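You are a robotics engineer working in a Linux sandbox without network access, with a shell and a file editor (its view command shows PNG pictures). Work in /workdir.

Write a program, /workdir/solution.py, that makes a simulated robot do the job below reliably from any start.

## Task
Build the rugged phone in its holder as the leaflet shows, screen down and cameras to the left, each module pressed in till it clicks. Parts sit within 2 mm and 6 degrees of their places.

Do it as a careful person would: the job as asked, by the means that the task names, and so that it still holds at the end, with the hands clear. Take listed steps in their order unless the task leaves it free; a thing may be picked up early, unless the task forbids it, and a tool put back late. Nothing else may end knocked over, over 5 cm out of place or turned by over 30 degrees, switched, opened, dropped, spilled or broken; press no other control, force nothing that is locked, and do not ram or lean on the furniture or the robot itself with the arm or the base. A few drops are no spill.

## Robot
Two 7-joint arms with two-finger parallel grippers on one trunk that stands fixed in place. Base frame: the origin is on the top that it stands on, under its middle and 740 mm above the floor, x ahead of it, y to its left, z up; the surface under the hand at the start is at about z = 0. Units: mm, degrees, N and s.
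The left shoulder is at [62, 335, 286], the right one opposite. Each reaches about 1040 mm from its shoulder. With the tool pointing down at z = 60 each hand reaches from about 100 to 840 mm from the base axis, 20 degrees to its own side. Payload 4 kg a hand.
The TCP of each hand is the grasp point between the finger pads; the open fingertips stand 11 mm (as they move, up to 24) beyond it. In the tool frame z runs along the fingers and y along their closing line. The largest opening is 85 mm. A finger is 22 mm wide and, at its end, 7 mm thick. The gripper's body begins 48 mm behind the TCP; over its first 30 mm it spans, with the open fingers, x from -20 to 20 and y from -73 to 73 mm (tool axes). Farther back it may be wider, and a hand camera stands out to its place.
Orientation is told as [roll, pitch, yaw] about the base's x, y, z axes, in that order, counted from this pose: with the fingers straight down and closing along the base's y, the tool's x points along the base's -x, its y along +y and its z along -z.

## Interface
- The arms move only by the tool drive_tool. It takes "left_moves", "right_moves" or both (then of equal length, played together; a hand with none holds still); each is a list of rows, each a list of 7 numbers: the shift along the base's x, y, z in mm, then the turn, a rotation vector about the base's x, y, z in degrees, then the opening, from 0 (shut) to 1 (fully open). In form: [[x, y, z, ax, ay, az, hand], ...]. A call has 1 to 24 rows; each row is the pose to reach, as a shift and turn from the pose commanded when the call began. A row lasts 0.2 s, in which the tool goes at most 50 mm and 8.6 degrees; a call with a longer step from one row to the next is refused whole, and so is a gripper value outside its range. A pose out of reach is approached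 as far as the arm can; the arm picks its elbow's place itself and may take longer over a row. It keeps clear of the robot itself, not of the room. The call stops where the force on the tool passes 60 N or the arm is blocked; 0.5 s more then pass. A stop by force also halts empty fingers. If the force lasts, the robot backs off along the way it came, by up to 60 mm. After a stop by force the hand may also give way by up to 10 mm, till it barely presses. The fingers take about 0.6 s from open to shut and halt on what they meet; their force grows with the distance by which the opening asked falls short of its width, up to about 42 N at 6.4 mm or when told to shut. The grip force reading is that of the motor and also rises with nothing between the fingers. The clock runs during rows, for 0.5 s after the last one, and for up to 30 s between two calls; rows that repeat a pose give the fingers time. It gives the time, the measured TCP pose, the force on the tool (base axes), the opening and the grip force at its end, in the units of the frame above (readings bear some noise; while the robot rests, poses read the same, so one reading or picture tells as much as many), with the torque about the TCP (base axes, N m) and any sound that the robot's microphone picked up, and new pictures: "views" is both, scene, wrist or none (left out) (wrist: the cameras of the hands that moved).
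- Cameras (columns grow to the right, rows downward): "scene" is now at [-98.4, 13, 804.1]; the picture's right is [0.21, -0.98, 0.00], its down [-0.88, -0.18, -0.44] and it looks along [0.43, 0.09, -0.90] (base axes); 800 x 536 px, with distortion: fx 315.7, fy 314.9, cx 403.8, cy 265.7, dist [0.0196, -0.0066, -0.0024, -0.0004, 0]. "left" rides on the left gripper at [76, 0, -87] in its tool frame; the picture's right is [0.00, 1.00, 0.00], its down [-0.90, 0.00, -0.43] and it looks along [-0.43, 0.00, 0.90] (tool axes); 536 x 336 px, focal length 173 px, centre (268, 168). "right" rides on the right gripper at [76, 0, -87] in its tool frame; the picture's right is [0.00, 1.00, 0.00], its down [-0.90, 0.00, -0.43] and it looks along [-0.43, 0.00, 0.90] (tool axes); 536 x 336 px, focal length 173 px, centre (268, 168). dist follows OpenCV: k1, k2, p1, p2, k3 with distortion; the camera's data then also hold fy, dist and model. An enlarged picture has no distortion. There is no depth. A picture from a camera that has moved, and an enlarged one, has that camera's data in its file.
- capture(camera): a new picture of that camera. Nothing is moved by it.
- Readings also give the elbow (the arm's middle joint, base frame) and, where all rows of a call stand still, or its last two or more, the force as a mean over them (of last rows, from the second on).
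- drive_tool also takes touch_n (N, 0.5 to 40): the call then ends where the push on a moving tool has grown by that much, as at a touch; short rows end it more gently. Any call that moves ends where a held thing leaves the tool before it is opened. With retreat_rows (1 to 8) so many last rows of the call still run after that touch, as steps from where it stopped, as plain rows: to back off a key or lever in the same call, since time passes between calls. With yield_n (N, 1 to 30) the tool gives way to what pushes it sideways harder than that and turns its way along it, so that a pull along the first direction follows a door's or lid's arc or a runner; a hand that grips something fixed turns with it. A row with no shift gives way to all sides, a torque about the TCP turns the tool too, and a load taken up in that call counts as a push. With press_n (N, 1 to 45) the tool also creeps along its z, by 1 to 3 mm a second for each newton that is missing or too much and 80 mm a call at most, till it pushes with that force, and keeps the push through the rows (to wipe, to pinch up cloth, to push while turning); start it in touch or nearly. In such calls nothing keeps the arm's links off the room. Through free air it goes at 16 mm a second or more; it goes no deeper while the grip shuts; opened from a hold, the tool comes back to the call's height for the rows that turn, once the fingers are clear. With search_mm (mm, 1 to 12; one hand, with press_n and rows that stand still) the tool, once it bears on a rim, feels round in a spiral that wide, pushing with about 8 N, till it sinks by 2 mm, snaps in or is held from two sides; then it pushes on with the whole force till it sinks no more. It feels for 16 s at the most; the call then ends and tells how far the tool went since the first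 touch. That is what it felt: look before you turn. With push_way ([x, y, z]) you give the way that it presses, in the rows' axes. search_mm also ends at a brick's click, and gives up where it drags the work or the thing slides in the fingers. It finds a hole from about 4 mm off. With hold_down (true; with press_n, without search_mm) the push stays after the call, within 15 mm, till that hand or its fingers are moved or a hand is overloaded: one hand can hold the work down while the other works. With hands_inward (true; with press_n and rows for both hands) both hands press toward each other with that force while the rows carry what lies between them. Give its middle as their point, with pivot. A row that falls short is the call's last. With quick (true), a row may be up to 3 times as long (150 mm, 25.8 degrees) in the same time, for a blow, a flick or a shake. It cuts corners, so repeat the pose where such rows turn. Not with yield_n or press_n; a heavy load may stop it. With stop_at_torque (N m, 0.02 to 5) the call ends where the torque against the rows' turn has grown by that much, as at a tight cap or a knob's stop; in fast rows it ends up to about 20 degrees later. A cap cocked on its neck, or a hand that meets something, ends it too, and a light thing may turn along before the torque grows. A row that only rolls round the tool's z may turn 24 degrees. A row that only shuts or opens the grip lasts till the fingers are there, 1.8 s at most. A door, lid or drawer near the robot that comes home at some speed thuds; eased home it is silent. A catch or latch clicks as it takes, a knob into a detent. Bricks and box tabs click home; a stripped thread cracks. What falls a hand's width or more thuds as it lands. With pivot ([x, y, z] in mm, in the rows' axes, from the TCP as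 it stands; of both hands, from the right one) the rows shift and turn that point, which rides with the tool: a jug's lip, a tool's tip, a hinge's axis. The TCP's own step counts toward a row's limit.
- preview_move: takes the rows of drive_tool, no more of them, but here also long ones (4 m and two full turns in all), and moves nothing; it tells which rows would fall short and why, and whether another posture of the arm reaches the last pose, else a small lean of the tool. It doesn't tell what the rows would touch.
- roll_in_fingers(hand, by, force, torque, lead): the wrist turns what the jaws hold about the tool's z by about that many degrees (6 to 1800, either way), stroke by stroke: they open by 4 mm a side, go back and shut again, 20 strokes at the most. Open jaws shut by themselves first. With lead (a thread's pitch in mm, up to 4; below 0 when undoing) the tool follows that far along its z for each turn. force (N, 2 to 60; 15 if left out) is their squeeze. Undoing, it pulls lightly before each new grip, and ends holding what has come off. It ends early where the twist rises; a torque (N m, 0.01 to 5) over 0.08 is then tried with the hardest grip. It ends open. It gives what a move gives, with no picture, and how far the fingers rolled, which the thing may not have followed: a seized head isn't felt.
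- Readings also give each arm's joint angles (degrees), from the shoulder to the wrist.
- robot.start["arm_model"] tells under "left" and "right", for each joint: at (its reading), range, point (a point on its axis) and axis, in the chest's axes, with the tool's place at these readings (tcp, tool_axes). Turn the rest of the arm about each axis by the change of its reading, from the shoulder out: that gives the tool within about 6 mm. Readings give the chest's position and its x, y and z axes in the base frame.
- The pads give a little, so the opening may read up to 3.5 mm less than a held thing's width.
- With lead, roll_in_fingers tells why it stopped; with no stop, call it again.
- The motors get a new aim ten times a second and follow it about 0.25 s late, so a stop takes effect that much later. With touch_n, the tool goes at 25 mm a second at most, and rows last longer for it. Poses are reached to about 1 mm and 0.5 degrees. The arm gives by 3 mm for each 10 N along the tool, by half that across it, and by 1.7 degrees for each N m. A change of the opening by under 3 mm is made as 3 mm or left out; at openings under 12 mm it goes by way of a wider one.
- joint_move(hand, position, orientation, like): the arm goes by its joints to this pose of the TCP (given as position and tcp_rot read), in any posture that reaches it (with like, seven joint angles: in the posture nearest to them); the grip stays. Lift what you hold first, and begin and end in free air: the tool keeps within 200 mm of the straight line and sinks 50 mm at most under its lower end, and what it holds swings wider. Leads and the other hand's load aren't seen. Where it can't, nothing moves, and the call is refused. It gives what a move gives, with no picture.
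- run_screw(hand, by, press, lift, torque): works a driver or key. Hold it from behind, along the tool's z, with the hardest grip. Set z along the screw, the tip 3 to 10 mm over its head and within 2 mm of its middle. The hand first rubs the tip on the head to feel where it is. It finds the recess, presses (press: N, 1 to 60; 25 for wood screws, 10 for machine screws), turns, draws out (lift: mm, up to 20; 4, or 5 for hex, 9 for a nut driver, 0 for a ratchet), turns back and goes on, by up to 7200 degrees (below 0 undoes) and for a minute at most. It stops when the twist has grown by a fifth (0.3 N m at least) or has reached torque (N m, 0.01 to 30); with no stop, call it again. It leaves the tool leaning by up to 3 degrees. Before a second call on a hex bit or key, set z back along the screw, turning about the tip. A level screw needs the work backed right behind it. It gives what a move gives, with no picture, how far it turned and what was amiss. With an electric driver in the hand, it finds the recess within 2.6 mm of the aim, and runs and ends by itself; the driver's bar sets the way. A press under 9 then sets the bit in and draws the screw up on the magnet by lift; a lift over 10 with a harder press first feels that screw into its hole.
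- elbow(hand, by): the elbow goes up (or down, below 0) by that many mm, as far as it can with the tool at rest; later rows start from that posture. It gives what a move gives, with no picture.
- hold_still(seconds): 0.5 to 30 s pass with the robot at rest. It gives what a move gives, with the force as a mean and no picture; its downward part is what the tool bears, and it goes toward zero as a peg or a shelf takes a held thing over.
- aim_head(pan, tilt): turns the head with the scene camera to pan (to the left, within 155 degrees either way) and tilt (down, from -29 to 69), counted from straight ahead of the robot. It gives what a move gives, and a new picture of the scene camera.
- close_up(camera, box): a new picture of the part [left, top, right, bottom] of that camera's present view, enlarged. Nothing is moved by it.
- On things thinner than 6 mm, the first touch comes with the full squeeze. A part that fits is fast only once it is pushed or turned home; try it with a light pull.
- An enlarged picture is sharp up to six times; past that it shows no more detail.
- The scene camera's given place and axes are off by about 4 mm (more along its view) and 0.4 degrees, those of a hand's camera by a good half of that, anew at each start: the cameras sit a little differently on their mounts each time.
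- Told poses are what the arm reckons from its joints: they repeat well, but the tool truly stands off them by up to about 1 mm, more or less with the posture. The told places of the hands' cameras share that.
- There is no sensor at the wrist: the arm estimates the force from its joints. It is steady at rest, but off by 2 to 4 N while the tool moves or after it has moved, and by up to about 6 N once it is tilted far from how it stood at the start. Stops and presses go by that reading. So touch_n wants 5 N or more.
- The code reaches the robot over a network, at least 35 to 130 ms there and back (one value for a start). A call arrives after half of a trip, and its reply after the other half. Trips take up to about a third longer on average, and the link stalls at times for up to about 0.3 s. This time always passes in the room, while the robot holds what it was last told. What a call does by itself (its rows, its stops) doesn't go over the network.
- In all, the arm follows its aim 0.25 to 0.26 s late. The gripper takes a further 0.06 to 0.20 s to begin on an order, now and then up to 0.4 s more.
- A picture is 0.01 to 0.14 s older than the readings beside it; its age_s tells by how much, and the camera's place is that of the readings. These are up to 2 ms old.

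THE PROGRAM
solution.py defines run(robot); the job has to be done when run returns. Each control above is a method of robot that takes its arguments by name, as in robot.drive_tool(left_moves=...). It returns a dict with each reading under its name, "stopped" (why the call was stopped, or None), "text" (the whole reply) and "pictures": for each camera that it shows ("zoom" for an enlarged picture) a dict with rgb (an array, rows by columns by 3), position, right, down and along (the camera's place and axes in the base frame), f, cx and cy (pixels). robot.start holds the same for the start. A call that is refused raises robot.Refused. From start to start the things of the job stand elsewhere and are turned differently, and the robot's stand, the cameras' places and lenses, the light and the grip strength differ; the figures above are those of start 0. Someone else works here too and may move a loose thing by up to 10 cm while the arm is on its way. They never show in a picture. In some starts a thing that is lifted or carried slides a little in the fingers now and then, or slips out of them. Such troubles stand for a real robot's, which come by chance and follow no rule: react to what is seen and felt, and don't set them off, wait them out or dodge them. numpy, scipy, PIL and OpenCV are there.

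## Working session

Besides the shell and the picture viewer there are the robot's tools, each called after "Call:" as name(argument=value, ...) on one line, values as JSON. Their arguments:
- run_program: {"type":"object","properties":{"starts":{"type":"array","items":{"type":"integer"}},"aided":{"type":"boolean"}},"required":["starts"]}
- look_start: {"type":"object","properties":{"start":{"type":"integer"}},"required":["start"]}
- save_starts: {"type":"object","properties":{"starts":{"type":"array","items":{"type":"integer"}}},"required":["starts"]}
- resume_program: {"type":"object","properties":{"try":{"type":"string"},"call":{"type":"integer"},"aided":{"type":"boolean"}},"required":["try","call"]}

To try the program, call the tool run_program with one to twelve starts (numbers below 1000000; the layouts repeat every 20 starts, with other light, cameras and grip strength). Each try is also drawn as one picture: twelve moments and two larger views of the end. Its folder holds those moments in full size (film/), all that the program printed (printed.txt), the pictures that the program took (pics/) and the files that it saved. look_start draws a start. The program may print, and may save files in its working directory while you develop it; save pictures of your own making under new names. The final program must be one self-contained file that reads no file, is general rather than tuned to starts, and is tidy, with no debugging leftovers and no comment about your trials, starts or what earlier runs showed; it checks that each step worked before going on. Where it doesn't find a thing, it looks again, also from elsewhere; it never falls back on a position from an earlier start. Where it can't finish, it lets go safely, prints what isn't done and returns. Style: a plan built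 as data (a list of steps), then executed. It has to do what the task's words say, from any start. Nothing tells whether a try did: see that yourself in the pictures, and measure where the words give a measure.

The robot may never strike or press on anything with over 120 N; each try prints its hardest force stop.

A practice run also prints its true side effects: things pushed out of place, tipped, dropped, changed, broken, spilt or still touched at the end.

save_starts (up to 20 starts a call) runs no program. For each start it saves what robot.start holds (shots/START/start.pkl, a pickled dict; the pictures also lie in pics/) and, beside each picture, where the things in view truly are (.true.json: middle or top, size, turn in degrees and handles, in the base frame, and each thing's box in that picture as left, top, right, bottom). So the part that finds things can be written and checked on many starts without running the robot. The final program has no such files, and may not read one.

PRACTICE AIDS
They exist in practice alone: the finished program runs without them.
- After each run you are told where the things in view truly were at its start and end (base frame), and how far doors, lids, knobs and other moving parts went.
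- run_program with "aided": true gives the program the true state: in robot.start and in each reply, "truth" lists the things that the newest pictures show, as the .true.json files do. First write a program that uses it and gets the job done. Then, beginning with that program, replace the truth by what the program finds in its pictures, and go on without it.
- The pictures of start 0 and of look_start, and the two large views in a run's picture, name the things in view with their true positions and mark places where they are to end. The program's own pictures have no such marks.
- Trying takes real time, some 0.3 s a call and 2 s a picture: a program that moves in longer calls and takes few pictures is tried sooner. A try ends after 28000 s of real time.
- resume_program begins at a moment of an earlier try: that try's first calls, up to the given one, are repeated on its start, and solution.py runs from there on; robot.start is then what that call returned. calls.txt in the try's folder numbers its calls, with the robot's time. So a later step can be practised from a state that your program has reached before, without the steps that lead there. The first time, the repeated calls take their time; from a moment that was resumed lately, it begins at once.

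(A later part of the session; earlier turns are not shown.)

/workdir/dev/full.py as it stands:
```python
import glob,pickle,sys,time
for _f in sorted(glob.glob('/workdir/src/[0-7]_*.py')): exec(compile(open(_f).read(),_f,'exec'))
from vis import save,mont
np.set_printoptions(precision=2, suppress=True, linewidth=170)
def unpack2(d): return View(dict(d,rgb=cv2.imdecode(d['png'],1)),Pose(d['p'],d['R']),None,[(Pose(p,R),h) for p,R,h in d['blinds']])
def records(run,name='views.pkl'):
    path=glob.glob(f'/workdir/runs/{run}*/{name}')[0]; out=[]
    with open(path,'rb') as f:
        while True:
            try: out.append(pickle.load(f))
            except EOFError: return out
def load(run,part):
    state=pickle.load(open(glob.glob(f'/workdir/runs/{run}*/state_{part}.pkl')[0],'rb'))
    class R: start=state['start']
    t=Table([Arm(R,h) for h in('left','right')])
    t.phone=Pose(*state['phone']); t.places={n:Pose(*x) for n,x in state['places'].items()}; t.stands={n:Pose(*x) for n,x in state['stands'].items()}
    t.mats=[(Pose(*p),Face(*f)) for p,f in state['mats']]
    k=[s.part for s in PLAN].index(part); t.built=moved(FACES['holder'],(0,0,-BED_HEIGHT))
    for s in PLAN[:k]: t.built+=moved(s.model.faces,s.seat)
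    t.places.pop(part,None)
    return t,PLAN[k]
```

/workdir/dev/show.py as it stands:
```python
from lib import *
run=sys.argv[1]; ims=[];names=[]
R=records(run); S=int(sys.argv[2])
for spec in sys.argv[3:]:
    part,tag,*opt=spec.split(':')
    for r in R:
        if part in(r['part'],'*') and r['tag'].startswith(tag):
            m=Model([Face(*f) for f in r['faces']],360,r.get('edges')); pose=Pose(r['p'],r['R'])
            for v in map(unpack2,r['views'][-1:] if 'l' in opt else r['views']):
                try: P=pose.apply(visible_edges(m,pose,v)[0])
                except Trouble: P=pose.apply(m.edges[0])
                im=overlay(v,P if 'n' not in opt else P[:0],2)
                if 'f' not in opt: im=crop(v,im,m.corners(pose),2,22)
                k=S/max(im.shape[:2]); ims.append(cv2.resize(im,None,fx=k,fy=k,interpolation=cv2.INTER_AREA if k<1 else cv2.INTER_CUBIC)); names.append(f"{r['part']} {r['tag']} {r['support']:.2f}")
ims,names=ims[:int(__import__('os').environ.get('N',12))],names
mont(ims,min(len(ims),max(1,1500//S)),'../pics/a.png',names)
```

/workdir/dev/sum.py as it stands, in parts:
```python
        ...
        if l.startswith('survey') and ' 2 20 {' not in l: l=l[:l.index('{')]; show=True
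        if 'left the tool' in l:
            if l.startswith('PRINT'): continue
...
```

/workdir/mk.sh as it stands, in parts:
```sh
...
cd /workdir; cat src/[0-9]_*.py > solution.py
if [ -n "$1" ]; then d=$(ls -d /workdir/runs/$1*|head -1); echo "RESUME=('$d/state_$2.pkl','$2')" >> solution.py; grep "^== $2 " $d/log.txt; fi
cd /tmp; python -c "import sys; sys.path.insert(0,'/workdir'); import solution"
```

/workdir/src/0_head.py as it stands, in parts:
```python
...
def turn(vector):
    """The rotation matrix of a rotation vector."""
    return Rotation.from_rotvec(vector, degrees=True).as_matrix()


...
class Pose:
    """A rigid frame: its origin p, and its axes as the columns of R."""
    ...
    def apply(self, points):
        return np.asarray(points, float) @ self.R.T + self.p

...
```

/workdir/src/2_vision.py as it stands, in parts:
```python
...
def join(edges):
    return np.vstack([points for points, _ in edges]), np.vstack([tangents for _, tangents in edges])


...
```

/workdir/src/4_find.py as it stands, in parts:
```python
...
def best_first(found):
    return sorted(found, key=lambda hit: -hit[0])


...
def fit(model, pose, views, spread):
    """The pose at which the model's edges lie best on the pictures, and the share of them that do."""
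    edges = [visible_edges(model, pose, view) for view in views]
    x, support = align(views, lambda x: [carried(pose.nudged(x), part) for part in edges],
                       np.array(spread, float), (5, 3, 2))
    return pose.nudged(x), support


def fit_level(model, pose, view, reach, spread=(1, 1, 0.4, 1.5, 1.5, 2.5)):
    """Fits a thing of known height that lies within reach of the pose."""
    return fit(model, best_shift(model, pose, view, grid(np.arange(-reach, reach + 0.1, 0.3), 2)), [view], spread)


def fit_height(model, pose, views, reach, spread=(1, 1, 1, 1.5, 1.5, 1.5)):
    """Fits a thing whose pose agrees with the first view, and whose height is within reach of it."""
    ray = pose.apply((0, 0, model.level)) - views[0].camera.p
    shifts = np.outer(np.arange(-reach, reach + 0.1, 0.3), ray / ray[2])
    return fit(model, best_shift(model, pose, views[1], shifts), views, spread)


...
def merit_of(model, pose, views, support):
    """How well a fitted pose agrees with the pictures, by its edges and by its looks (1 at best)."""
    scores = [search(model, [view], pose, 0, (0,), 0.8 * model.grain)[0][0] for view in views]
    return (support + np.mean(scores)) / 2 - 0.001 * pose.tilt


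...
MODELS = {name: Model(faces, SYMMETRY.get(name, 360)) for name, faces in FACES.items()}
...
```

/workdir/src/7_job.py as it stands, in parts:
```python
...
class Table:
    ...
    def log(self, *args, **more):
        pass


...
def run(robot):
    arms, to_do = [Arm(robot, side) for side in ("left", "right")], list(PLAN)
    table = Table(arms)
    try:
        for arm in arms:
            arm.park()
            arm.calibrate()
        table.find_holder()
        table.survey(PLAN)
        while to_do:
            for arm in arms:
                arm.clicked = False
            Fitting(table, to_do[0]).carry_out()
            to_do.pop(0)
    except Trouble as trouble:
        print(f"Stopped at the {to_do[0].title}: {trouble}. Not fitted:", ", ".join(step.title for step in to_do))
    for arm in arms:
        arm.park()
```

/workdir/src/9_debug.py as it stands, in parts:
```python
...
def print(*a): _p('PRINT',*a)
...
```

Call:
run_program(starts=[30,26,1,4])

```text
start 30: the program ran to its end; ended at 1906 s after 1203 calls; force stops 0; side effects: none; picture: runs/029_start30/film.png
truly, at the start (base frame, mm): screen frame middle [252.0, -71.0, 16.0], turned -70.0 degrees; earpiece middle [277.0, 326.0, 16.0], turned -74.0 degrees; antenna block middle [354.0, 303.0, 16.0], turned -74.0 degrees; main board middle [365.0, -260.0, 16.0], turned -84.0 degrees; charge board middle [334.0, 350.0, 16.0], turned -63.0 degrees; loudspeaker middle [281.0, 158.0, 16.0], turned -65.0 degrees; copper shield middle [375.0, 255.0, 15.0], turned -69.0 degrees; card module middle [261.0, 206.0, 15.0], turned -61.0 degrees; large camera middle [297.0, 278.0, 17.0], turned -68.0 degrees; medium camera middle [220.0, 302.0, 16.0], turned -74.0 degrees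; small camera middle [395.0, 207.0, 16.0], turned -66.0 degrees; phone cell middle [282.0, -268.0, 17.0], turned -86.0 degrees; charging coil middle [284.0, -344.0, 14.0], turned -83.0 degrees; red power link middle [320.0, 225.0, 17.0], turned -67.0 degrees; orange bridge ribbon middle [366.0, -365.0, 17.0], turned -87.0 degrees; green back cover middle [473.0, 0.0, 7.0], turned -86.0 degrees
truly, at the end (base frame, mm): screen frame middle [373.0, -20.0, 23.0], turned -90.0 degrees; earpiece middle [373.0, 48.0, 27.0], turned -90.0 degrees; antenna block middle [391.0, 48.0, 27.0], turned -89.0 degrees; main board middle [373.0, 16.0, 27.0], turned -90.0 degrees; charge board middle [386.0, -78.0, 27.0], turned -90.0 degrees; loudspeaker middle [360.0, -78.0, 27.0], turned -90.0 degrees; copper shield middle [390.0, 12.0, 28.0], turned -90.0 degrees; card module middle [356.0, 12.0, 28.0], turned -90.0 degrees; large camera middle [356.0, 31.0, 29.0], turned -89.0 degrees; phone cell middle [373.0, -38.0, 28.0], turned -90.0 degrees; red power link middle [359.0, -9.0, 29.0], turned -90.0 degrees; orange bridge ribbon middle [385.0, -38.0, 29.0], turned -90.0 degrees; green back cover middle [373.0, -20.0, 31.0], turned -90.0 degrees; camera window middle [373.0, 31.0, 38.0], turned -90.0 degrees; fingerprint reader middle [373.0, 4.0, 38.0], turned -61.0 degrees; orange finger grip middle [373.0, -48.0, 38.0], turned -90.0 degrees

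start 26: the program ran to its end; ended at 1599 s after 889 calls; force stops 0; side effects: none; picture: runs/029_start26/film.png
truly, at the start (base frame, mm): screen frame middle [209.0, -41.0, 16.0], turned -108.0 degrees; vibration coin motor middle [210.0, 242.0, 15.0], turned -70.0 degrees; earpiece middle [245.0, 315.0, 16.0], turned -73.0 degrees; antenna block middle [323.0, 293.0, 16.0], turned -73.0 degrees; main board middle [363.0, -236.0, 16.0], turned -85.0 degrees; charge board middle [302.0, 340.0, 16.0], turned -61.0 degrees; loudspeaker middle [253.0, 147.0, 16.0], turned -64.0 degrees; copper shield middle [345.0, 246.0, 15.0], turned -68.0 degrees; card module middle [232.0, 194.0, 15.0], turned -60.0 degrees; large camera middle [267.0, 267.0, 17.0], turned -67.0 degrees; medium camera middle [189.0, 289.0, 16.0], turned -73.0 degrees; small camera middle [366.0, 198.0, 16.0], turned -65.0 degrees; phone cell middle [279.0, -242.0, 17.0], turned -87.0 degrees; charging coil middle [280.0, -318.0, 14.0], turned -84.0 degrees; red power link middle [291.0, 215.0, 17.0], turned -66.0 degrees; orange bridge ribbon middle [362.0, -340.0, 17.0], turned -88.0 degrees
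truly, at the end (base frame, mm): screen frame middle [373.0, -20.0, 23.0], turned -90.0 degrees; antenna block middle [391.0, 48.0, 27.0], turned -90.0 degrees; main board middle [373.0, 16.0, 27.0], turned -90.0 degrees; charge board middle [386.0, -78.0, 27.0], turned -90.0 degrees; loudspeaker middle [360.0, -78.0, 27.0], turned -90.0 degrees; copper shield middle [390.0, 12.0, 28.0], turned -90.0 degrees; card module middle [356.0, 12.0, 28.0], turned -90.0 degrees; large camera middle [356.0, 31.0, 29.0], turned -89.0 degrees; medium camera middle [373.0, 31.0, 29.0], turned -90.0 degrees; small camera middle [389.0, 31.0, 29.0], turned -89.0 degrees; phone cell middle [373.0, -38.0, 28.0], turned -90.0 degrees; charging coil middle [280.0, -318.0, 14.0], turned -84.0 degrees; red power link middle [291.0, 215.0, 17.0], turned -66.0 degrees; orange bridge ribbon middle [362.0, -317.0, 11.0], turned -88.0 degrees; green back cover middle [462.0, 15.0, 7.0], turned -83.0 degrees; camera window middle [298.0, -379.0, 15.0], turned -82.0 degrees

start 1: the program ran to its end; ended at 733 s after 388 calls; force stops 0; side effects: pressed on rack with the arm or base; picture: runs/029_start1/film.png
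truly, at the start (base frame, mm): screen frame middle [240.0, 130.0, 16.0], turned -67.0 degrees; earpiece middle [274.0, 520.0, 16.0], turned -108.0 degrees; antenna block middle [324.0, 457.0, 16.0], turned -108.0 degrees; main board middle [349.0, -25.0, 16.0], turned -95.0 degrees; charge board middle [334.0, 508.0, 16.0], turned -97.0 degrees; loudspeaker middle [183.0, 379.0, 16.0], turned -100.0 degrees; copper shield middle [314.0, 406.0, 15.0], turned -103.0 degrees; large camera middle [264.0, 469.0, 17.0], turned -102.0 degrees; small camera middle [304.0, 355.0, 16.0], turned -101.0 degrees; phone cell middle [265.0, -17.0, 17.0], turned -96.0 degrees; charging coil middle [254.0, -92.0, 14.0], turned -93.0 degrees; red power link middle [252.0, 412.0, 17.0], turned -102.0 degrees; orange bridge ribbon middle [331.0, -128.0, 17.0], turned -97.0 degrees; green back cover middle [464.0, 255.0, 7.0], turned -73.0 degrees; camera window middle [262.0, -155.0, 15.0], turned -91.0 degrees; fingerprint reader middle [243.0, 367.0, 15.0], turned -107.0 degrees
truly, at the end (base frame, mm): screen frame middle [373.0, 180.0, 23.0], turned -90.0 degrees; earpiece middle [373.0, 247.0, 27.0], turned -90.0 degrees; main board middle [349.0, -25.0, 16.0], turned -95.0 degrees; charge board middle [334.0, 508.0, 16.0], turned -97.0 degrees; loudspeaker middle [183.0, 379.0, 16.0], turned -100.0 degrees; copper shield middle [314.0, 406.0, 15.0], turned -103.0 degrees; large camera middle [264.0, 469.0, 17.0], turned -102.0 degrees; small camera middle [304.0, 355.0, 16.0], turned -101.0 degrees; phone cell middle [265.0, -17.0, 17.0], turned -96.0 degrees; charging coil middle [254.0, -92.0, 14.0], turned -93.0 degrees; red power link middle [252.0, 412.0, 17.0],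 turned -102.0 degrees; orange bridge ribbon middle [331.0, -128.0, 17.0], turned -97.0 degrees; green back cover middle [464.0, 255.0, 7.0], turned -73.0 degrees; camera window middle [262.0, -155.0, 15.0], turned -91.0 degrees; fingerprint reader middle [243.0, 367.0, 15.0], turned -107.0 degrees; orange finger grip middle [383.0, -133.0, 15.0], turned -94.0 degrees

start 4: the program ran to its end; ended at 1458 s after 855 calls; force stops 0; side effects: none; picture: runs/029_start4/film.png
truly, at the start (base frame, mm): screen frame middle [220.0, -3.0, 16.0], turned -95.0 degrees; vibration coin motor middle [275.0, 300.0, 15.0], turned -110.0 degrees; earpiece middle [348.0, 335.0, 16.0], turned -112.0 degrees; antenna block middle [395.0, 268.0, 16.0], turned -112.0 degrees; main board middle [367.0, -212.0, 16.0], turned -116.0 degrees; charge board middle [408.0, 319.0, 16.0], turned -101.0 degrees; loudspeaker middle [248.0, 200.0, 16.0], turned -104.0 degrees; copper shield middle [381.0, 218.0, 15.0], turned -107.0 degrees; card module middle [261.0, 250.0, 15.0], turned -100.0 degrees; large camera middle [335.0, 284.0, 17.0], turned -106.0 degrees; medium camera middle [288.0, 351.0, 16.0], turned -112.0 degrees; small camera middle [368.0, 168.0, 16.0], turned -105.0 degrees; phone cell middle [292.0, -174.0, 17.0], turned -117.0 degrees; charging coil middle [255.0, -240.0, 14.0], turned -115.0 degrees; red power link middle [320.0, 228.0, 17.0], turned -105.0 degrees; orange bridge ribbon middle [314.0, -301.0, 17.0], turned -119.0 degrees
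truly, at the end (base frame, mm): screen frame middle [373.0, 30.0, 23.0], turned -90.0 degrees; vibration coin motor middle [355.0, 97.0, 26.0], turned -100.0 degrees; earpiece middle [373.0, 97.0, 27.0], turned -87.0 degrees; antenna block middle [391.0, 97.0, 27.0], turned -90.0 degrees; main board middle [373.0, 65.0, 27.0], turned -90.0 degrees; charge board middle [386.0, -29.0, 27.0], turned -90.0 degrees; loudspeaker middle [360.0, -29.0, 27.0], turned -90.0 degrees; copper shield middle [390.0, 61.0, 28.0], turned -90.0 degrees; card module middle [356.0, 61.0, 28.0], turned -89.0 degrees; large camera middle [356.0, 81.0, 29.0], turned -89.0 degrees; medium camera middle [373.0, 81.0, 29.0], turned -90.0 degrees; small camera middle [389.0, 81.0, 29.0], turned -90.0 degrees; phone cell middle [373.0, 12.0, 28.0], turned -90.0 degrees; charging coil middle [255.0, -240.0, 14.0], turned -115.0 degrees; red power link middle [320.0, 228.0, 17.0], turned -105.0 degrees; orange bridge ribbon middle [328.0, -281.0, 11.0], turned -116.0 degrees
```

```bash
cd /workdir; cat > dev/ev.py <<'E'
"""ev.py RUNPREFIX [part]: compact story of each step that had a trouble"""
import sys,glob,re
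want=sys.argv[2:] 
for d in sorted(glob.glob(f'/workdir/runs/{sys.argv[1]}*')):
    T=open(d+'/log.txt').read(); blocks=T.split('\n== ')[1:]
    print('##',d.split('/')[-1],len(blocks),'steps',T.strip().split('\n')[-1][:40])
    for b in blocks:
        L=b.split('\n'); part=L[0].split()[0]
        if want:
            if part in want: print('\n'.join(l.split(' Not fitted')[0].replace("'",'')[:170] for l in L if not l.startswith('survey')))
            continue
        if not any(l.startswith(('PRINT','STOPPED','REFUSED','HEARD')) for l in L): continue
        out=[]
        for l in L[1:]:
            w=l.split()
            if not w: continue
            if w[0]=='DROP': out.append('DROP'+l[l.index('uv')+2:].replace('.','').replace('  ',' '))
            elif w[0]=='PRINT':
                m=l.split(': ',1)[1].split(' Not fitted')[0]
                if 'purpose' not in m: out.append('SLIP' if 'left the tool' in m else ('STOP:' if 'Stopped' in l else '!')+m[-28:])
            elif w[0]=='survey': out.append('survey')
            elif w[0] in('HEARD','REFUSED'): out.append(' '.join(w[:2]))
            elif w[0]=='HITS': out.append('H')
            elif len(w)>2 and w[2]=='second': out.append('L%s z%.0f %s %s'%(w[10],float(w[6]),w[8][:-3],w[9][2:]))
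            elif len(w)>2 and w[2] in('turned','gripped'): out.append(w[2][:4])
            elif len(w)>1 and w[1]=='press': out.append('snap' if 'snap' in l else 'press')
        k=next((i for i,o in enumerate(out) if o[0] in 'D!S'),0)
        s=' | '.join(out[k:]); print('  ',part,':',s[:420]+(' ...' if len(s)>420 else ''))
E
python dev/ev.py 029
```

```text
## 029_start1 4 steps END real 845
   frame : DROP [ 0 0 14] | H | L0 z23 t3 0.88 | grip | press
   motor : DROP [-284 -156  0] | H | L1 z3 t4 0.52 | !lies there is something else | H | L1 z2 t9 0.56 | !lies there is something else | L1 z2 t19 0.46 | !lies there is something else | survey | H | L2 z18 t40 0.47 | !lies there is something else | L2 z17 t11 0.57 | !lies there is something else | L2 z20 t40 0.55 | !lies there is something else | H | L1 z2 t2 0.50 | !lies there is something else | H | L2 z6 t18 0.52 | !lies the ...
## 029_start26 14 steps END real 1700
   frame : DROP [ 0 -11 14] | H | L0 z18 t5 0.56 | !lies there is something else | H | L0 z24 t0 0.89 | grip | press
   motor : DROP [-172 -191 -11] | !it is not where it was seen | H | L0 z0 t0 0.92 | grip | snap
   speaker : DROP [-155 -119  2] | H | L0 z12 t0 0.91 | grip | snap
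   charge : DROP [-304 -77  -4] | H | L0 z5 t1 0.82 | grip | snap
   shield : DROP [-265 -29  2] | H | L0 z13 t0 0.92 | grip | snap
   small : DROP [-103  -3  13] | L0 z-0 t0 0.89 | grip | snap
   ribbon : DROP [275 -11  2] | H | L0 z8 t3 0.80 | !re is part of something else | L0 z8 t3 0.79 | !re is part of something else | L0 z7 t3 0.80 | !re is part of something else | H | L0 z7 t3 0.91 | !re is part of something else | L0 z8 t4 0.94 | !re is part of something else | L0 z8 t3 0.79 | !re is part of something else | survey | L0 z8 t4 0.90 | !re is part of something else | H | REFUSED joint_move | ! finish a move: out o ...
## 029_start30 20 steps END real 1764
   earpiece : DROP [-308 -36  1] | H | L0 z6 t1 0.93 | grip | snap
   motor : DROP [-272 -135  2] | H | L0 z13 t1 0.99 | grip | snap
   board : DROP [171 -9 -4] | H | L0 z4 t8 0.78 | grip | snap
   speaker : DROP [ 35 -51 14] | H | L0 z-0 t0 0.91 | grip | snap
   charge : DROP [ -2 -65  0] | H | L0 z-0 t0 0.75 | grip | snap
   small : DROP [-152  11 -11] | H | L0 z2 t0 0.92 | grip | snap
   medium : DROP [-167 -52  -6] | H | L0 z5 t1 0.90 | grip | snap
   large : DROP [-86 -18 17] | H | L1 z0 t0 0.78 | grip | turn | H | L2 z1 t2 0.76 | L2 z1 t0 0.83 | grip | turn | H | L0 z2 t2 0.88 | grip | snap
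   coil : DROP [ 287 -132  -5] | H | L0 z6 t0 0.89 | grip | snap
   cover : DROP [-20 78 14] | H | L0 z0 t0 0.71 | grip | snap
   reader : SLIP | L0 z14 t0 0.98 | grip | snap
## 029_start4 14 steps END real 1416
   frame : DROP [ 1 -24 14] | H | L0 z5 t8 0.88 | grip | press
   motor : DROP [-113 -20  6] | H | L0 z6 t0 0.99 | grip | snap
   board : DROP [69 -1 17] | H | L0 z12 t30 0.75 | grip | snap
   charge : DROP [ 59 -58 16] | H | L0 z-0 t0 0.83 | grip | snap
   card : DROP [-91 -86 -10] | H | L0 z0 t0 0.96 | grip | snap
   shield : DROP [-124  14  7] | H | L0 z5 t1 0.83 | grip | snap
   large : DROP [-254 -38  2] | H | L0 z14 t0 0.91 | grip | snap
   cell : DROP [ 24 -70 12] | H | L0 z0 t1 0.72 | grip | snap | HEARD pop | !it did not click | L0 z26 t1 0.70 | snap
   ribbon : DROP [292 -38  2] | H | L0 z7 t3 0.92 | !re is part of something else | L0 z8 t3 0.77 | !re is part of something else | L0 z8 t3 0.76 | !re is part of something else | REFUSED joint_move | ! finish a move: out of reach | STOP:it is not to be seen.
```

```bash
cd /workdir; python dev/ev.py 029_start1 motor | cut -c1-170 | head -70; grep -B3 -A3 REFUSED runs/029_start4/log.txt runs/028_start27/log.txt | cut -c1-260; cat runs/029_start1/printed.txt | tail -5; ls runs/029_start1
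```

```text
## 029_start1 4 steps END real 845
motor call 163 real 333
291 motor phone l (372.6 180.2 20.31 y-90.0 t0.2) s=0.96  
299 motor first l (201.8 481.1 13.00 y-89.9 t0.0) s=0.97  
301 motor second l (202.3 481.4 13.50 y-97.9 t2.8) s=0.86 0 
314 motor gripped l  [-0.20 3.56 24.90 | t8.2] u -8 19 w9.0 g28 F[2 0 2]
DROP motor 4 32 [217.09 463.99 20.03 | t179.6] phone uv [-284. -156.    0.]
PRINT coin motor: dropped on purpose
HITS 4 [(2, 211, 477, 5, 15, 0, 0.6), (2, 211, 477, 5, 16, 0, 0.57), (1, 212, 477, 5, 0, 0, 0.45), (2, 216, 476, 5, 8, 0, 0.37)]
336 motor first l (208.9 480.1 3.10 y-174.2 t28.0) s=0.62  
339 motor second l (209.1 477.3 3.17 y11.6 t4.4) s=0.52 1 
PRINT coin motor: what lies there is something else
HITS 5 [(2, 211, 477, 5, 16, 0, 0.54), (1, 322, 334, 5, -8, 0, 0.46), (2, 211, 478, 5, 15, 0, 0.44), (2, 352, 552, 5, 30, 0, 0.41)]
361 motor first l (208.9 480.3 3.10 y-173.1 t28.0) s=0.61  
363 motor second l (209.5 477.8 1.54 y3.1 t9.3) s=0.56 1 
PRINT coin motor: what lies there is something else
379 motor first l (322.1 332.4 1.14 y-103.1 t28.0) s=0.53  
381 motor second l (322.1 332.6 1.70 y-100.8 t19.7) s=0.46 1 
PRINT coin motor: what lies there is something else
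HITS 8 [(0, 157, -419, 27, -7, 28, 0.63), (2, 566, 319, 0, 45, 0, 0.61), (2, 569, 213, 0, 37, 0, 0.58), (2, 330, 195, 0, 0, 0, 0.57)]
452 motor first l (112.8 -438.1 4.40 y-102.3 t28.0) s=0.44  
455 motor second l (135.3 -425.9 17.69 y112.8 t40.3) s=0.47 2 
PRINT coin motor: what lies there is something else
475 motor first r (339.8 209.8 0.00 y-180.0 t0.0) s=0.61  
477 motor second r (340.9 208.2 16.74 y180.0 t11.1) s=0.57 2 
PRINT coin motor: what lies there is something else
497 motor first l (106.7 -440.6 2.48 y-102.3 t28.0) s=0.45  
499 motor second l (132.5 -427.1 20.03 y113.4 t40.0) s=0.55 2 
PRINT coin motor: what lies there is something else
HITS 9 [(2, 211, 476, 5, 15, 0, 0.56), (2, 211, 476, 5, 16, 0, 0.55), (2, 211, 477, 5, 16, 0, 0.48), (1, 212, 477, 5, -16, 0, 0.4)]
530 motor first l (208.9 479.9 3.38 y-174.2 t28.0) s=0.62  
532 motor second l (209.0 476.5 2.07 y7.9 t2.5) s=0.50 1 
PRINT coin motor: what lies there is something else
HITS 10 [(2, 211, 476, 5, 15, 0, 0.52), (2, 211, 477, 5, 16, 0, 0.48), (1, 158, 365, 5, -8, 0, 0.44), (1, 195, 554, 5, 0, 0, 0.42)]
557 motor first l (210.3 474.0 2.00 y-165.4 t28.0) s=0.63  
560 motor second l (211.1 475.9 5.70 y-167.3 t18.4) s=0.52 2 
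PRINT coin motor: what lies there is something else
574 motor first l (188.5 353.5 26.00 y-99.9 t0.0) s=0.49  
576 motor second l (157.2 365.3 2.04 y-106.9 t16.0) s=0.50 1 
PRINT coin motor: what lies there is something else
591 motor first l (209.2 554.7 26.00 y-95.0 t0.0) s=0.42  
593 motor second l (211.8 552.5 14.38 y-98.7 t8.5) s=0.24 1 
PRINT coin motor: what lies there is something else
HITS 13 [(2, 168, -420, 0, 98, 0, 0.7), (1, 600, -256, 0, 8, 0, 0.63), (1, 598, -262, 0, 0, 0, 0.63), (2, 600, 304, 0, 165, 0, 0.61)]
STOPPED 680.8 joint_move [find, locate, inspect, bring, travel] stopped (right hand): the arm was blocked; the commanded pose is now t [array([ 335., -419.,  161.])]
PRINT coin motor: the right arm did not finish a move: stopped (right hand): the arm was blocked; the commanded pose is now the measured one
STOPPED 685.0 joint_move [find, locate, inspect, bring, travel] stopped (right hand): the arm was blocked (upper arm on something outs [array([ 338., -415.,  161.])]
PRINT coin motor: the right arm did not finish a move: stopped (right hand): the arm was blocked (upper arm on something outside); the commanded pose is now the measured 
STOPPED 688.8 joint_move [find, locate, inspect, bring, travel] stopped (right hand): the arm was blocked (upper arm on something outs [array([ 330., -416.,  158.])]
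PRINT coin motor: the right arm did not finish a move: stopped (right hand): the arm was blocked (upper arm on something outside); the commanded pose is now the measured 
STOPPED 693.4 joint_move [find, locate, inspect, bring, travel] stopped (right hand): the arm was blocked (upper arm on something outs [array([ 333., -414.,  157.])]
PRINT coin motor: the right arm did not finish a move: stopped (right hand): the arm was blocked (upper arm on something outside); the commanded pose is now the measured 
STOPPED 697.2 joint_move [find, locate, inspect, bring, travel] stopped (right hand): the arm was blocked (upper arm on something outs [array([ 327., -414.,  155.])]
PRINT coin motor: the right arm did not finish a move: stopped (right hand): the arm was blocked (upper arm on something outside); the commanded pose is now the measured 
STOPPED 701.6 joint_move [find, locate, inspect, bring, travel] stopped (right hand): the arm was blocked (upper arm on something outs [array([ 327., -412.,  155.])]
PRINT coin motor: the right arm did not finish a move: stopped (right hand): the arm was blocked (upper arm on something outside); the commanded pose is now the measured 
STOPPED 706.2 joint_move [find, locate, inspect, bring, travel] stopped (right hand): the arm was blocked (upper arm on something outs [array([ 326., -413.,  153.])]
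PRINT coin motor: the right arm did not finish a move: stopped (right hand): the arm was blocked (upper arm on something outside); the commanded pose is now the measured 
STOPPED 710.3 joint_move [find, locate, inspect, bring, travel] stopped (right hand): the arm was blocked (upper arm on something outs [array([ 319., -416.,  151.])]
PRINT coin motor: the right arm did not finish a move: stopped (right hand): the arm was blocked (upper arm on something outside); the commanded pose is now the measured 
STOPPED 714.8 joint_move [find, locate, inspect, bring, travel] stopped (right hand): the arm was blocked (upper arm on something outs [array([ 321., -409.,  150.])]
PRINT coin motor: the right arm did not finish a move: stopped (right hand): the arm was blocked (upper arm on something outside); the commanded pose is now the measured 
STOPPED 718.8 joint_move [find, locate, inspect, bring, travel] stopped (right hand): the arm was blocked (upper arm on something outs [array([ 318., -408.,  149.])]
PRINT coin motor: the right arm did not finish a move: stopped (right hand): the arm was blocked (upper arm on something outside); the commanded pose is now the measured 
STOPPED 722.3 joint_move [find, locate, inspect, bring, travel] stopped (right hand): the arm was blocked (upper arm on something outs [array([ 314., -408.,  147.])]
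PRINT coin motor: the right arm did not finish a move: stopped (right hand): the arm was blocked (upper arm on something outside); the commanded pose is now the measured 
PRINT Stopped at the coin motor: it could not be fitted.
END real 845

runs/029_start4/log.txt-1411 ribbon first r (325.2 -282.4 5.00 y-116.1 t0.0) s=0.74  
runs/029_start4/log.txt-1412 ribbon second r (328.2 -280.3 7.85 y63.7 t3.8) s=0.76 0 
runs/029_start4/log.txt-PRINT bridge ribbon: what lies there is part of something else
runs/029_start4/log.txt:REFUSED joint_move it found no way there; nothing moved
runs/029_start4/log.txt-STOPPED 1452.0 drive_tool ['bring', 'travel', 'go', 'follow', 'drive'] head pan, tilt: [1.9, 61.3] []
runs/029_start4/log.txt-PRINT bridge ribbon: the left arm did not finish a move: out of reach
runs/029_start4/log.txt-PRINT Stopped at the bridge ribbon: it is not to be seen. Not fitted: bridge ribbon, power link, charging coil, back cover, finger grip, fingerprint reader, camera window
--
runs/028_start27/log.txt-945 link second r (249.7 420.5 8.21 y-119.2 t5.7) s=0.61 0 
runs/028_start27/log.txt-PRINT power link: what lies there is part of something else
runs/028_start27/log.txt-HITS 5 [(0, 249, 422, -119, 0.78), (1, 249, 422, -120, 0.7), (4, 248, 420, 150, 0.64), (2, 247, 419, 150, 0.63)]
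runs/028_start27/log.txt:REFUSED joint_move it found no way there; nothing moved
runs/028_start27/log.txt-STOPPED 980.2 drive_tool ['bring', 'travel', 'go', 'follow', 'drive'] head pan, tilt: [28.2, 67.8] [array([383., 243., 210.])]
runs/028_start27/log.txt-PRINT power link: the right arm did not finish a move: out of reach
runs/028_start27/log.txt-996 link phone l (372.9 179.5 20.39 y-90.5 t0.5) s=0.72  
calls.txt
film
film.png
log.txt
pics
printed.txt
scans.pkl
solution.py
state_antenna.pkl
state_earpiece.pkl
state_frame.pkl
state_motor.pkl
views.pkl
```

```bash
cd /workdir/dev; N=18 python show.py 029_start1 250 motor:second:l
```

```text
(no output)
```

View /workdir/pics/a.png

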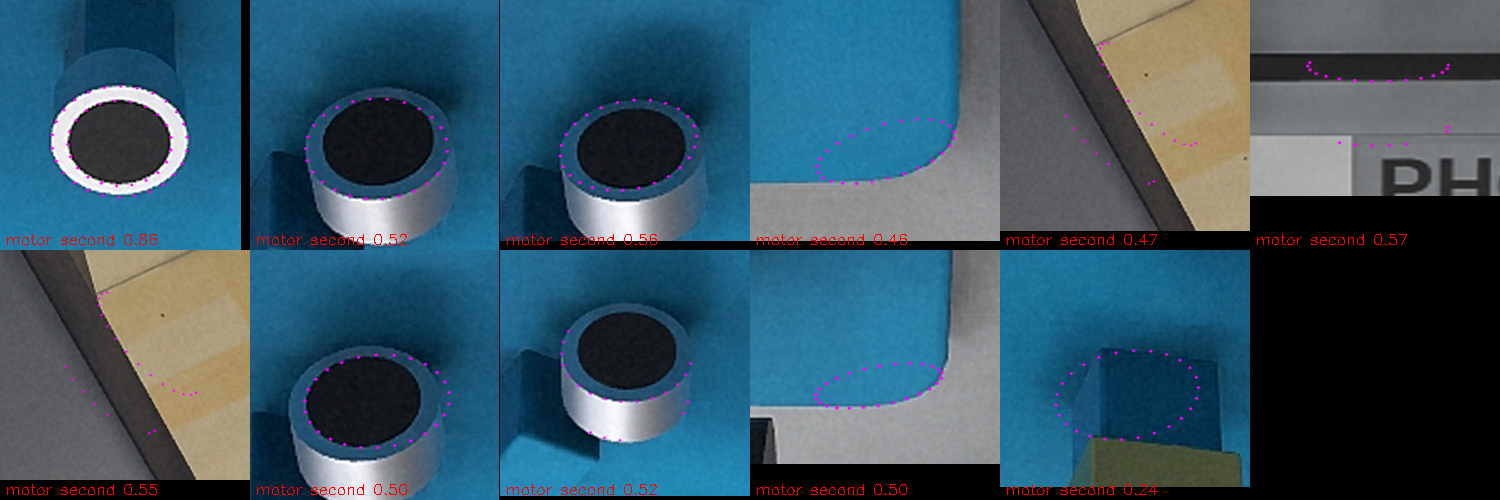

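```bash
cd /workdir; ls runs/029_start1/film | head -20; tail -22 runs/029_start1/calls.txt | cut -c1-250 | head -12; python - <<'E'
import cv2,glob,numpy as np
fs=sorted(glob.glob('/workdir/runs/029_start1/film/*'))
ims=[cv2.imread(f) for f in (fs[0],fs[-3])]
print([i.shape for i in ims])
cv2.imwrite('/workdir/pics/a.png',np.hstack([cv2.resize(i,(750,int(750*i.shape[0]/i.shape[1]))) for i in ims]))
E
```

```text
00_0s.png
01_28s.png
02_83s.png
03_107s.png
04_153s.png
05_190s.png
06_239s.png
07_296s.png
08_372s.png
09_475s.png
10_601s.png
11_733s.png
367 697.2 s joint_move
368 698.6 s drive_tool
369 699.6 s drive_tool
370 701.6 s joint_move
371 703.0 s drive_tool
372 704.0 s drive_tool
373 706.2 s joint_move
374 708.1 s drive_tool
375 709.1 s drive_tool
376 710.3 s joint_move
377 711.7 s drive_tool
378 712.7 s drive_tool
[(400, 640, 3), (400, 640, 3)]
```

View /workdir/pics/a.png

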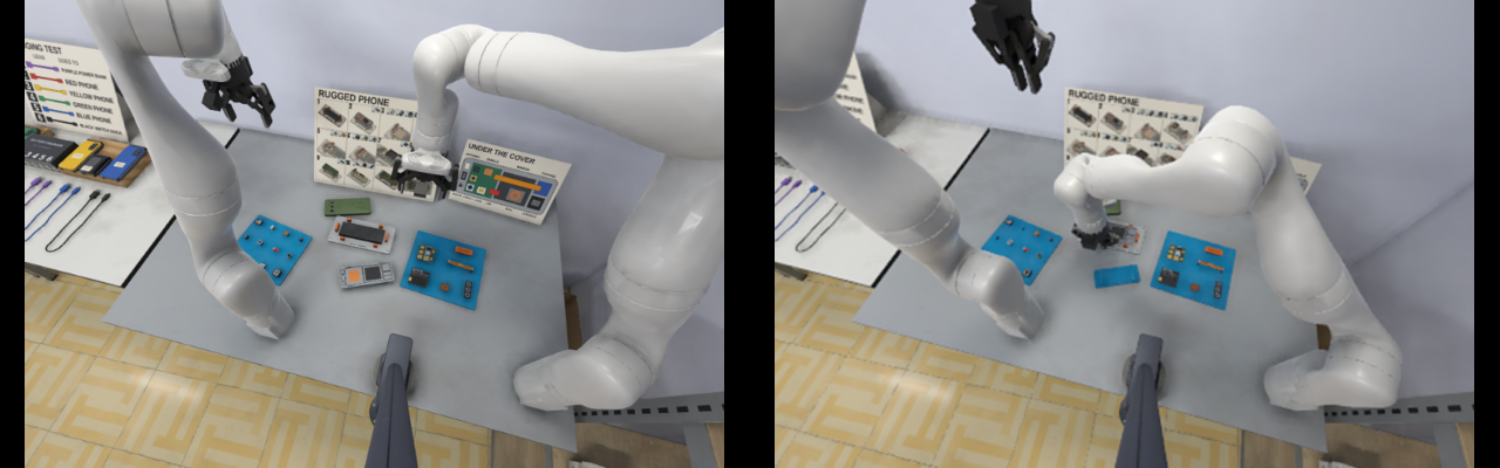

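```bash
cd /workdir/dev; cat > f4.py <<'E'
from full import *
R=[r for r in records('029_start1') if r['part']=='motor' and r['tag']=='second']
m=MODELS['motor']
for r in (R[1],R[2],R[7]):
    V=[unpack2(v) for v in r['views']]; g=Pose(r['p'],r['R']); res=[]
    c=g.apply((0,0,4))
    for sl in (15,30,45,60,75,90):
        for b in range(0,360,30):
            st=Pose(c,turn(sl*turn((0,0,b))[:,0]))@Pose((0,0,-4.1))
            try:
                f,_=fit_level(m,st,V[0],4,(1.5,1.5,2,6,6,3)); f,s=fit_height(m,f,V,20,(1,1,1,6,6,2)); f,s=fit(m,f,V,(1,1,1,6,6,2))
                res.append((s,merit_of(m,f,V,s),f))
            except Trouble: pass
    for s,me,f in best_first(res)[:3]: print('%.2f %.2f'%(s,me),f.p,f.R[:,2],'tilt %.0f'%f.tilt,[ (v.camera.p-f.p).round() for v in V])
    print()
E
python f4.py
```

```text
0.62 0.24 [212.54 479.81  11.29] [-1.   -0.03  0.08] tilt 86 [array([20.,  3., 96.]), array([103.,  11.,  87.])]
0.53 0.47 [209.42 477.66   3.61] [ 0.2  -0.07  0.98] tilt 12 [array([ 23.,   5., 104.]), array([106.,  13.,  95.])]
0.53 0.47 [209.21 477.94   3.41] [ 0.23 -0.13  0.96] tilt 16 [array([ 24.,   5., 104.]), array([106.,  13.,  95.])]

0.66 0.33 [210.22 478.75   3.23] [-0.99 -0.06  0.09] tilt 85 [array([ 27.,   6., 113.]), array([100.,  14., 105.])]
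0.57 0.20 [212.01 479.83   9.57] [-0.42 -0.88  0.22] tilt 77 [array([ 25.,   5., 107.]), array([98., 13., 99.])]
0.56 0.20 [212.42 480.19  10.2 ] [-0.48 -0.88  0.02] tilt 89 [array([ 24.,   5., 106.]), array([98., 13., 99.])]

0.55 0.18 [211.81 480.2    9.52] [-0.47 -0.84  0.25] tilt 75 [array([22.,  2., 97.]), array([103.,  12.,  89.])]
0.54 0.47 [208.69 477.43   3.13] [ 0.28 -0.03  0.96] tilt 16 [array([ 25.,   5., 104.]), array([106.,  14.,  96.])]
0.53 0.20 [210.37 475.3    9.12] [-0.48  0.87 -0.13] tilt 97 [array([24.,  7., 98.]), array([105.,  17.,  90.])]
```

```bash
cd /workdir; python dev/ev.py 029_start30 large | cut -c1-170; cd dev;  python show.py 029_start30 250 large:second:l large:top
```

```text
## 029_start30 20 steps END real 1764
large call 658 real 1026
1069 large phone r (372.9 -20.2 20.50 y-90.0 t0.1) s=0.84  
1076 large first r (297.2 278.4 13.00 y-69.2 t0.0) s=0.89  
1078 large second r (297.5 278.3 14.81 y-68.1 t1.4) s=0.87 0 
1086 large gripped r  [0.28 0.11 26.90 | t0.2] u 0 23 w12.8 g17 F[ 0  0 -1]
DROP large 23 27 [354.29 65.93 37.10 | 0.0 -0.0 -87.2] phone uv [-86. -18.  17.]
PRINT large camera: dropped on purpose
HITS 10 [(1, 355, 99, 24, 4, 0, 0.52), (2, 355, 95, 24, 97, 0, 0.47), (2, 291, -22, 24, 59, 0, 0.45), (2, 296, -24, 24, 59, 0, 0.45)]
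1121 large first l (352.6 98.9 4.03 y-77.1 t28.0) s=0.64  
1124 large second l (355.1 101.3 0.08 y-85.4 t0.6) s=0.78 1 
1148 large gripped l  [7.30 -0.23 26.70 | t30.2] v -30 22.87 w12.8 g16 F[1 0 4]
1155 large turned l  [399.43 125.97 16.19 | t92.3] -30 [399.30 145.70 22.70 | t62.1] w12.8 g17 F[-2 -4 -3]
HITS 11 [(2, 399, 123, 0, 91, 0, 0.87), (2, 398, 122, 0, 91, 0, 0.6), (2, 401, 122, 0, 86, 0, 0.54), (1, 399, 126, 0, 0, 0, 0.46)]
1182 large first l (399.4 122.7 0.00 y-88.8 t0.0) s=0.64  
1184 large second l (399.6 122.0 0.74 y-89.9 t2.9) s=0.76 2 
1184 large top l (399.4 119.0 6.43 y-89.9 t90.0) s=0.29  
1202 large first l (399.4 122.8 -0.00 y90.1 t0.0) s=0.73  
1204 large second l (399.7 122.4 0.67 y88.9 t0.8) s=0.83 2 
1222 large gripped l  [-7.70 0.19 26.80 | t17.9] v -18 22.87 w12.8 g16 F[-1 -1  2]
1228 large turned l  [395.73 117.24 8.66 | 7.7 -8.2 87.7] -18 [396.20 135.40 22.70 | t61.9] w12.8 g17 F[-1 -5 -2]
HITS 12 [(0, 397, 117, 2, 84, 0, 0.86), (1, 397, 118, 0, 80, 0, 0.59), (2, 407, 115, 0, 172, 0, 0.52), (1, 366, 72, 0, 0, 0, 0.48)]
1257 large first r (396.4 117.5 2.00 y-100.6 t0.0) s=0.88  
1259 large second r (396.4 117.2 1.90 y-97.0 t2.6) s=0.88 0 
1271 large gripped r  [-0.17 0.10 26.80 | t0.2] u 0 23 w13.2 g17 F[-1  0  0]
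1275 large in hand r (355.9 30.1 41.71 y-90.9 t0.5) s=0.82 [-0.11 0.27 -0.00 | -0.4 -0.3 -0.9] 
1280 large down r  [0.29 0.06 -0.20 | 0.0 -0.2 0.1] 2.10 w13.2 g16 F[ 0  1 -1]
1280 large in hand r (356.0 30.7 28.37 y-89.7 t0.3) s=0.90 [-0.05 0.01 -0.00 | -0.0 0.3 0.4] 
1284 large seated r (356.3 30.8 27.00 y-89.6 t0.3) s=0.99 [0.01 0.51 1.00 | -0.3 0.1 0.4] 
large press [0.5 -1.1] -0.5:7 -0.2:12 0.8:16snap 0.9:22 
```

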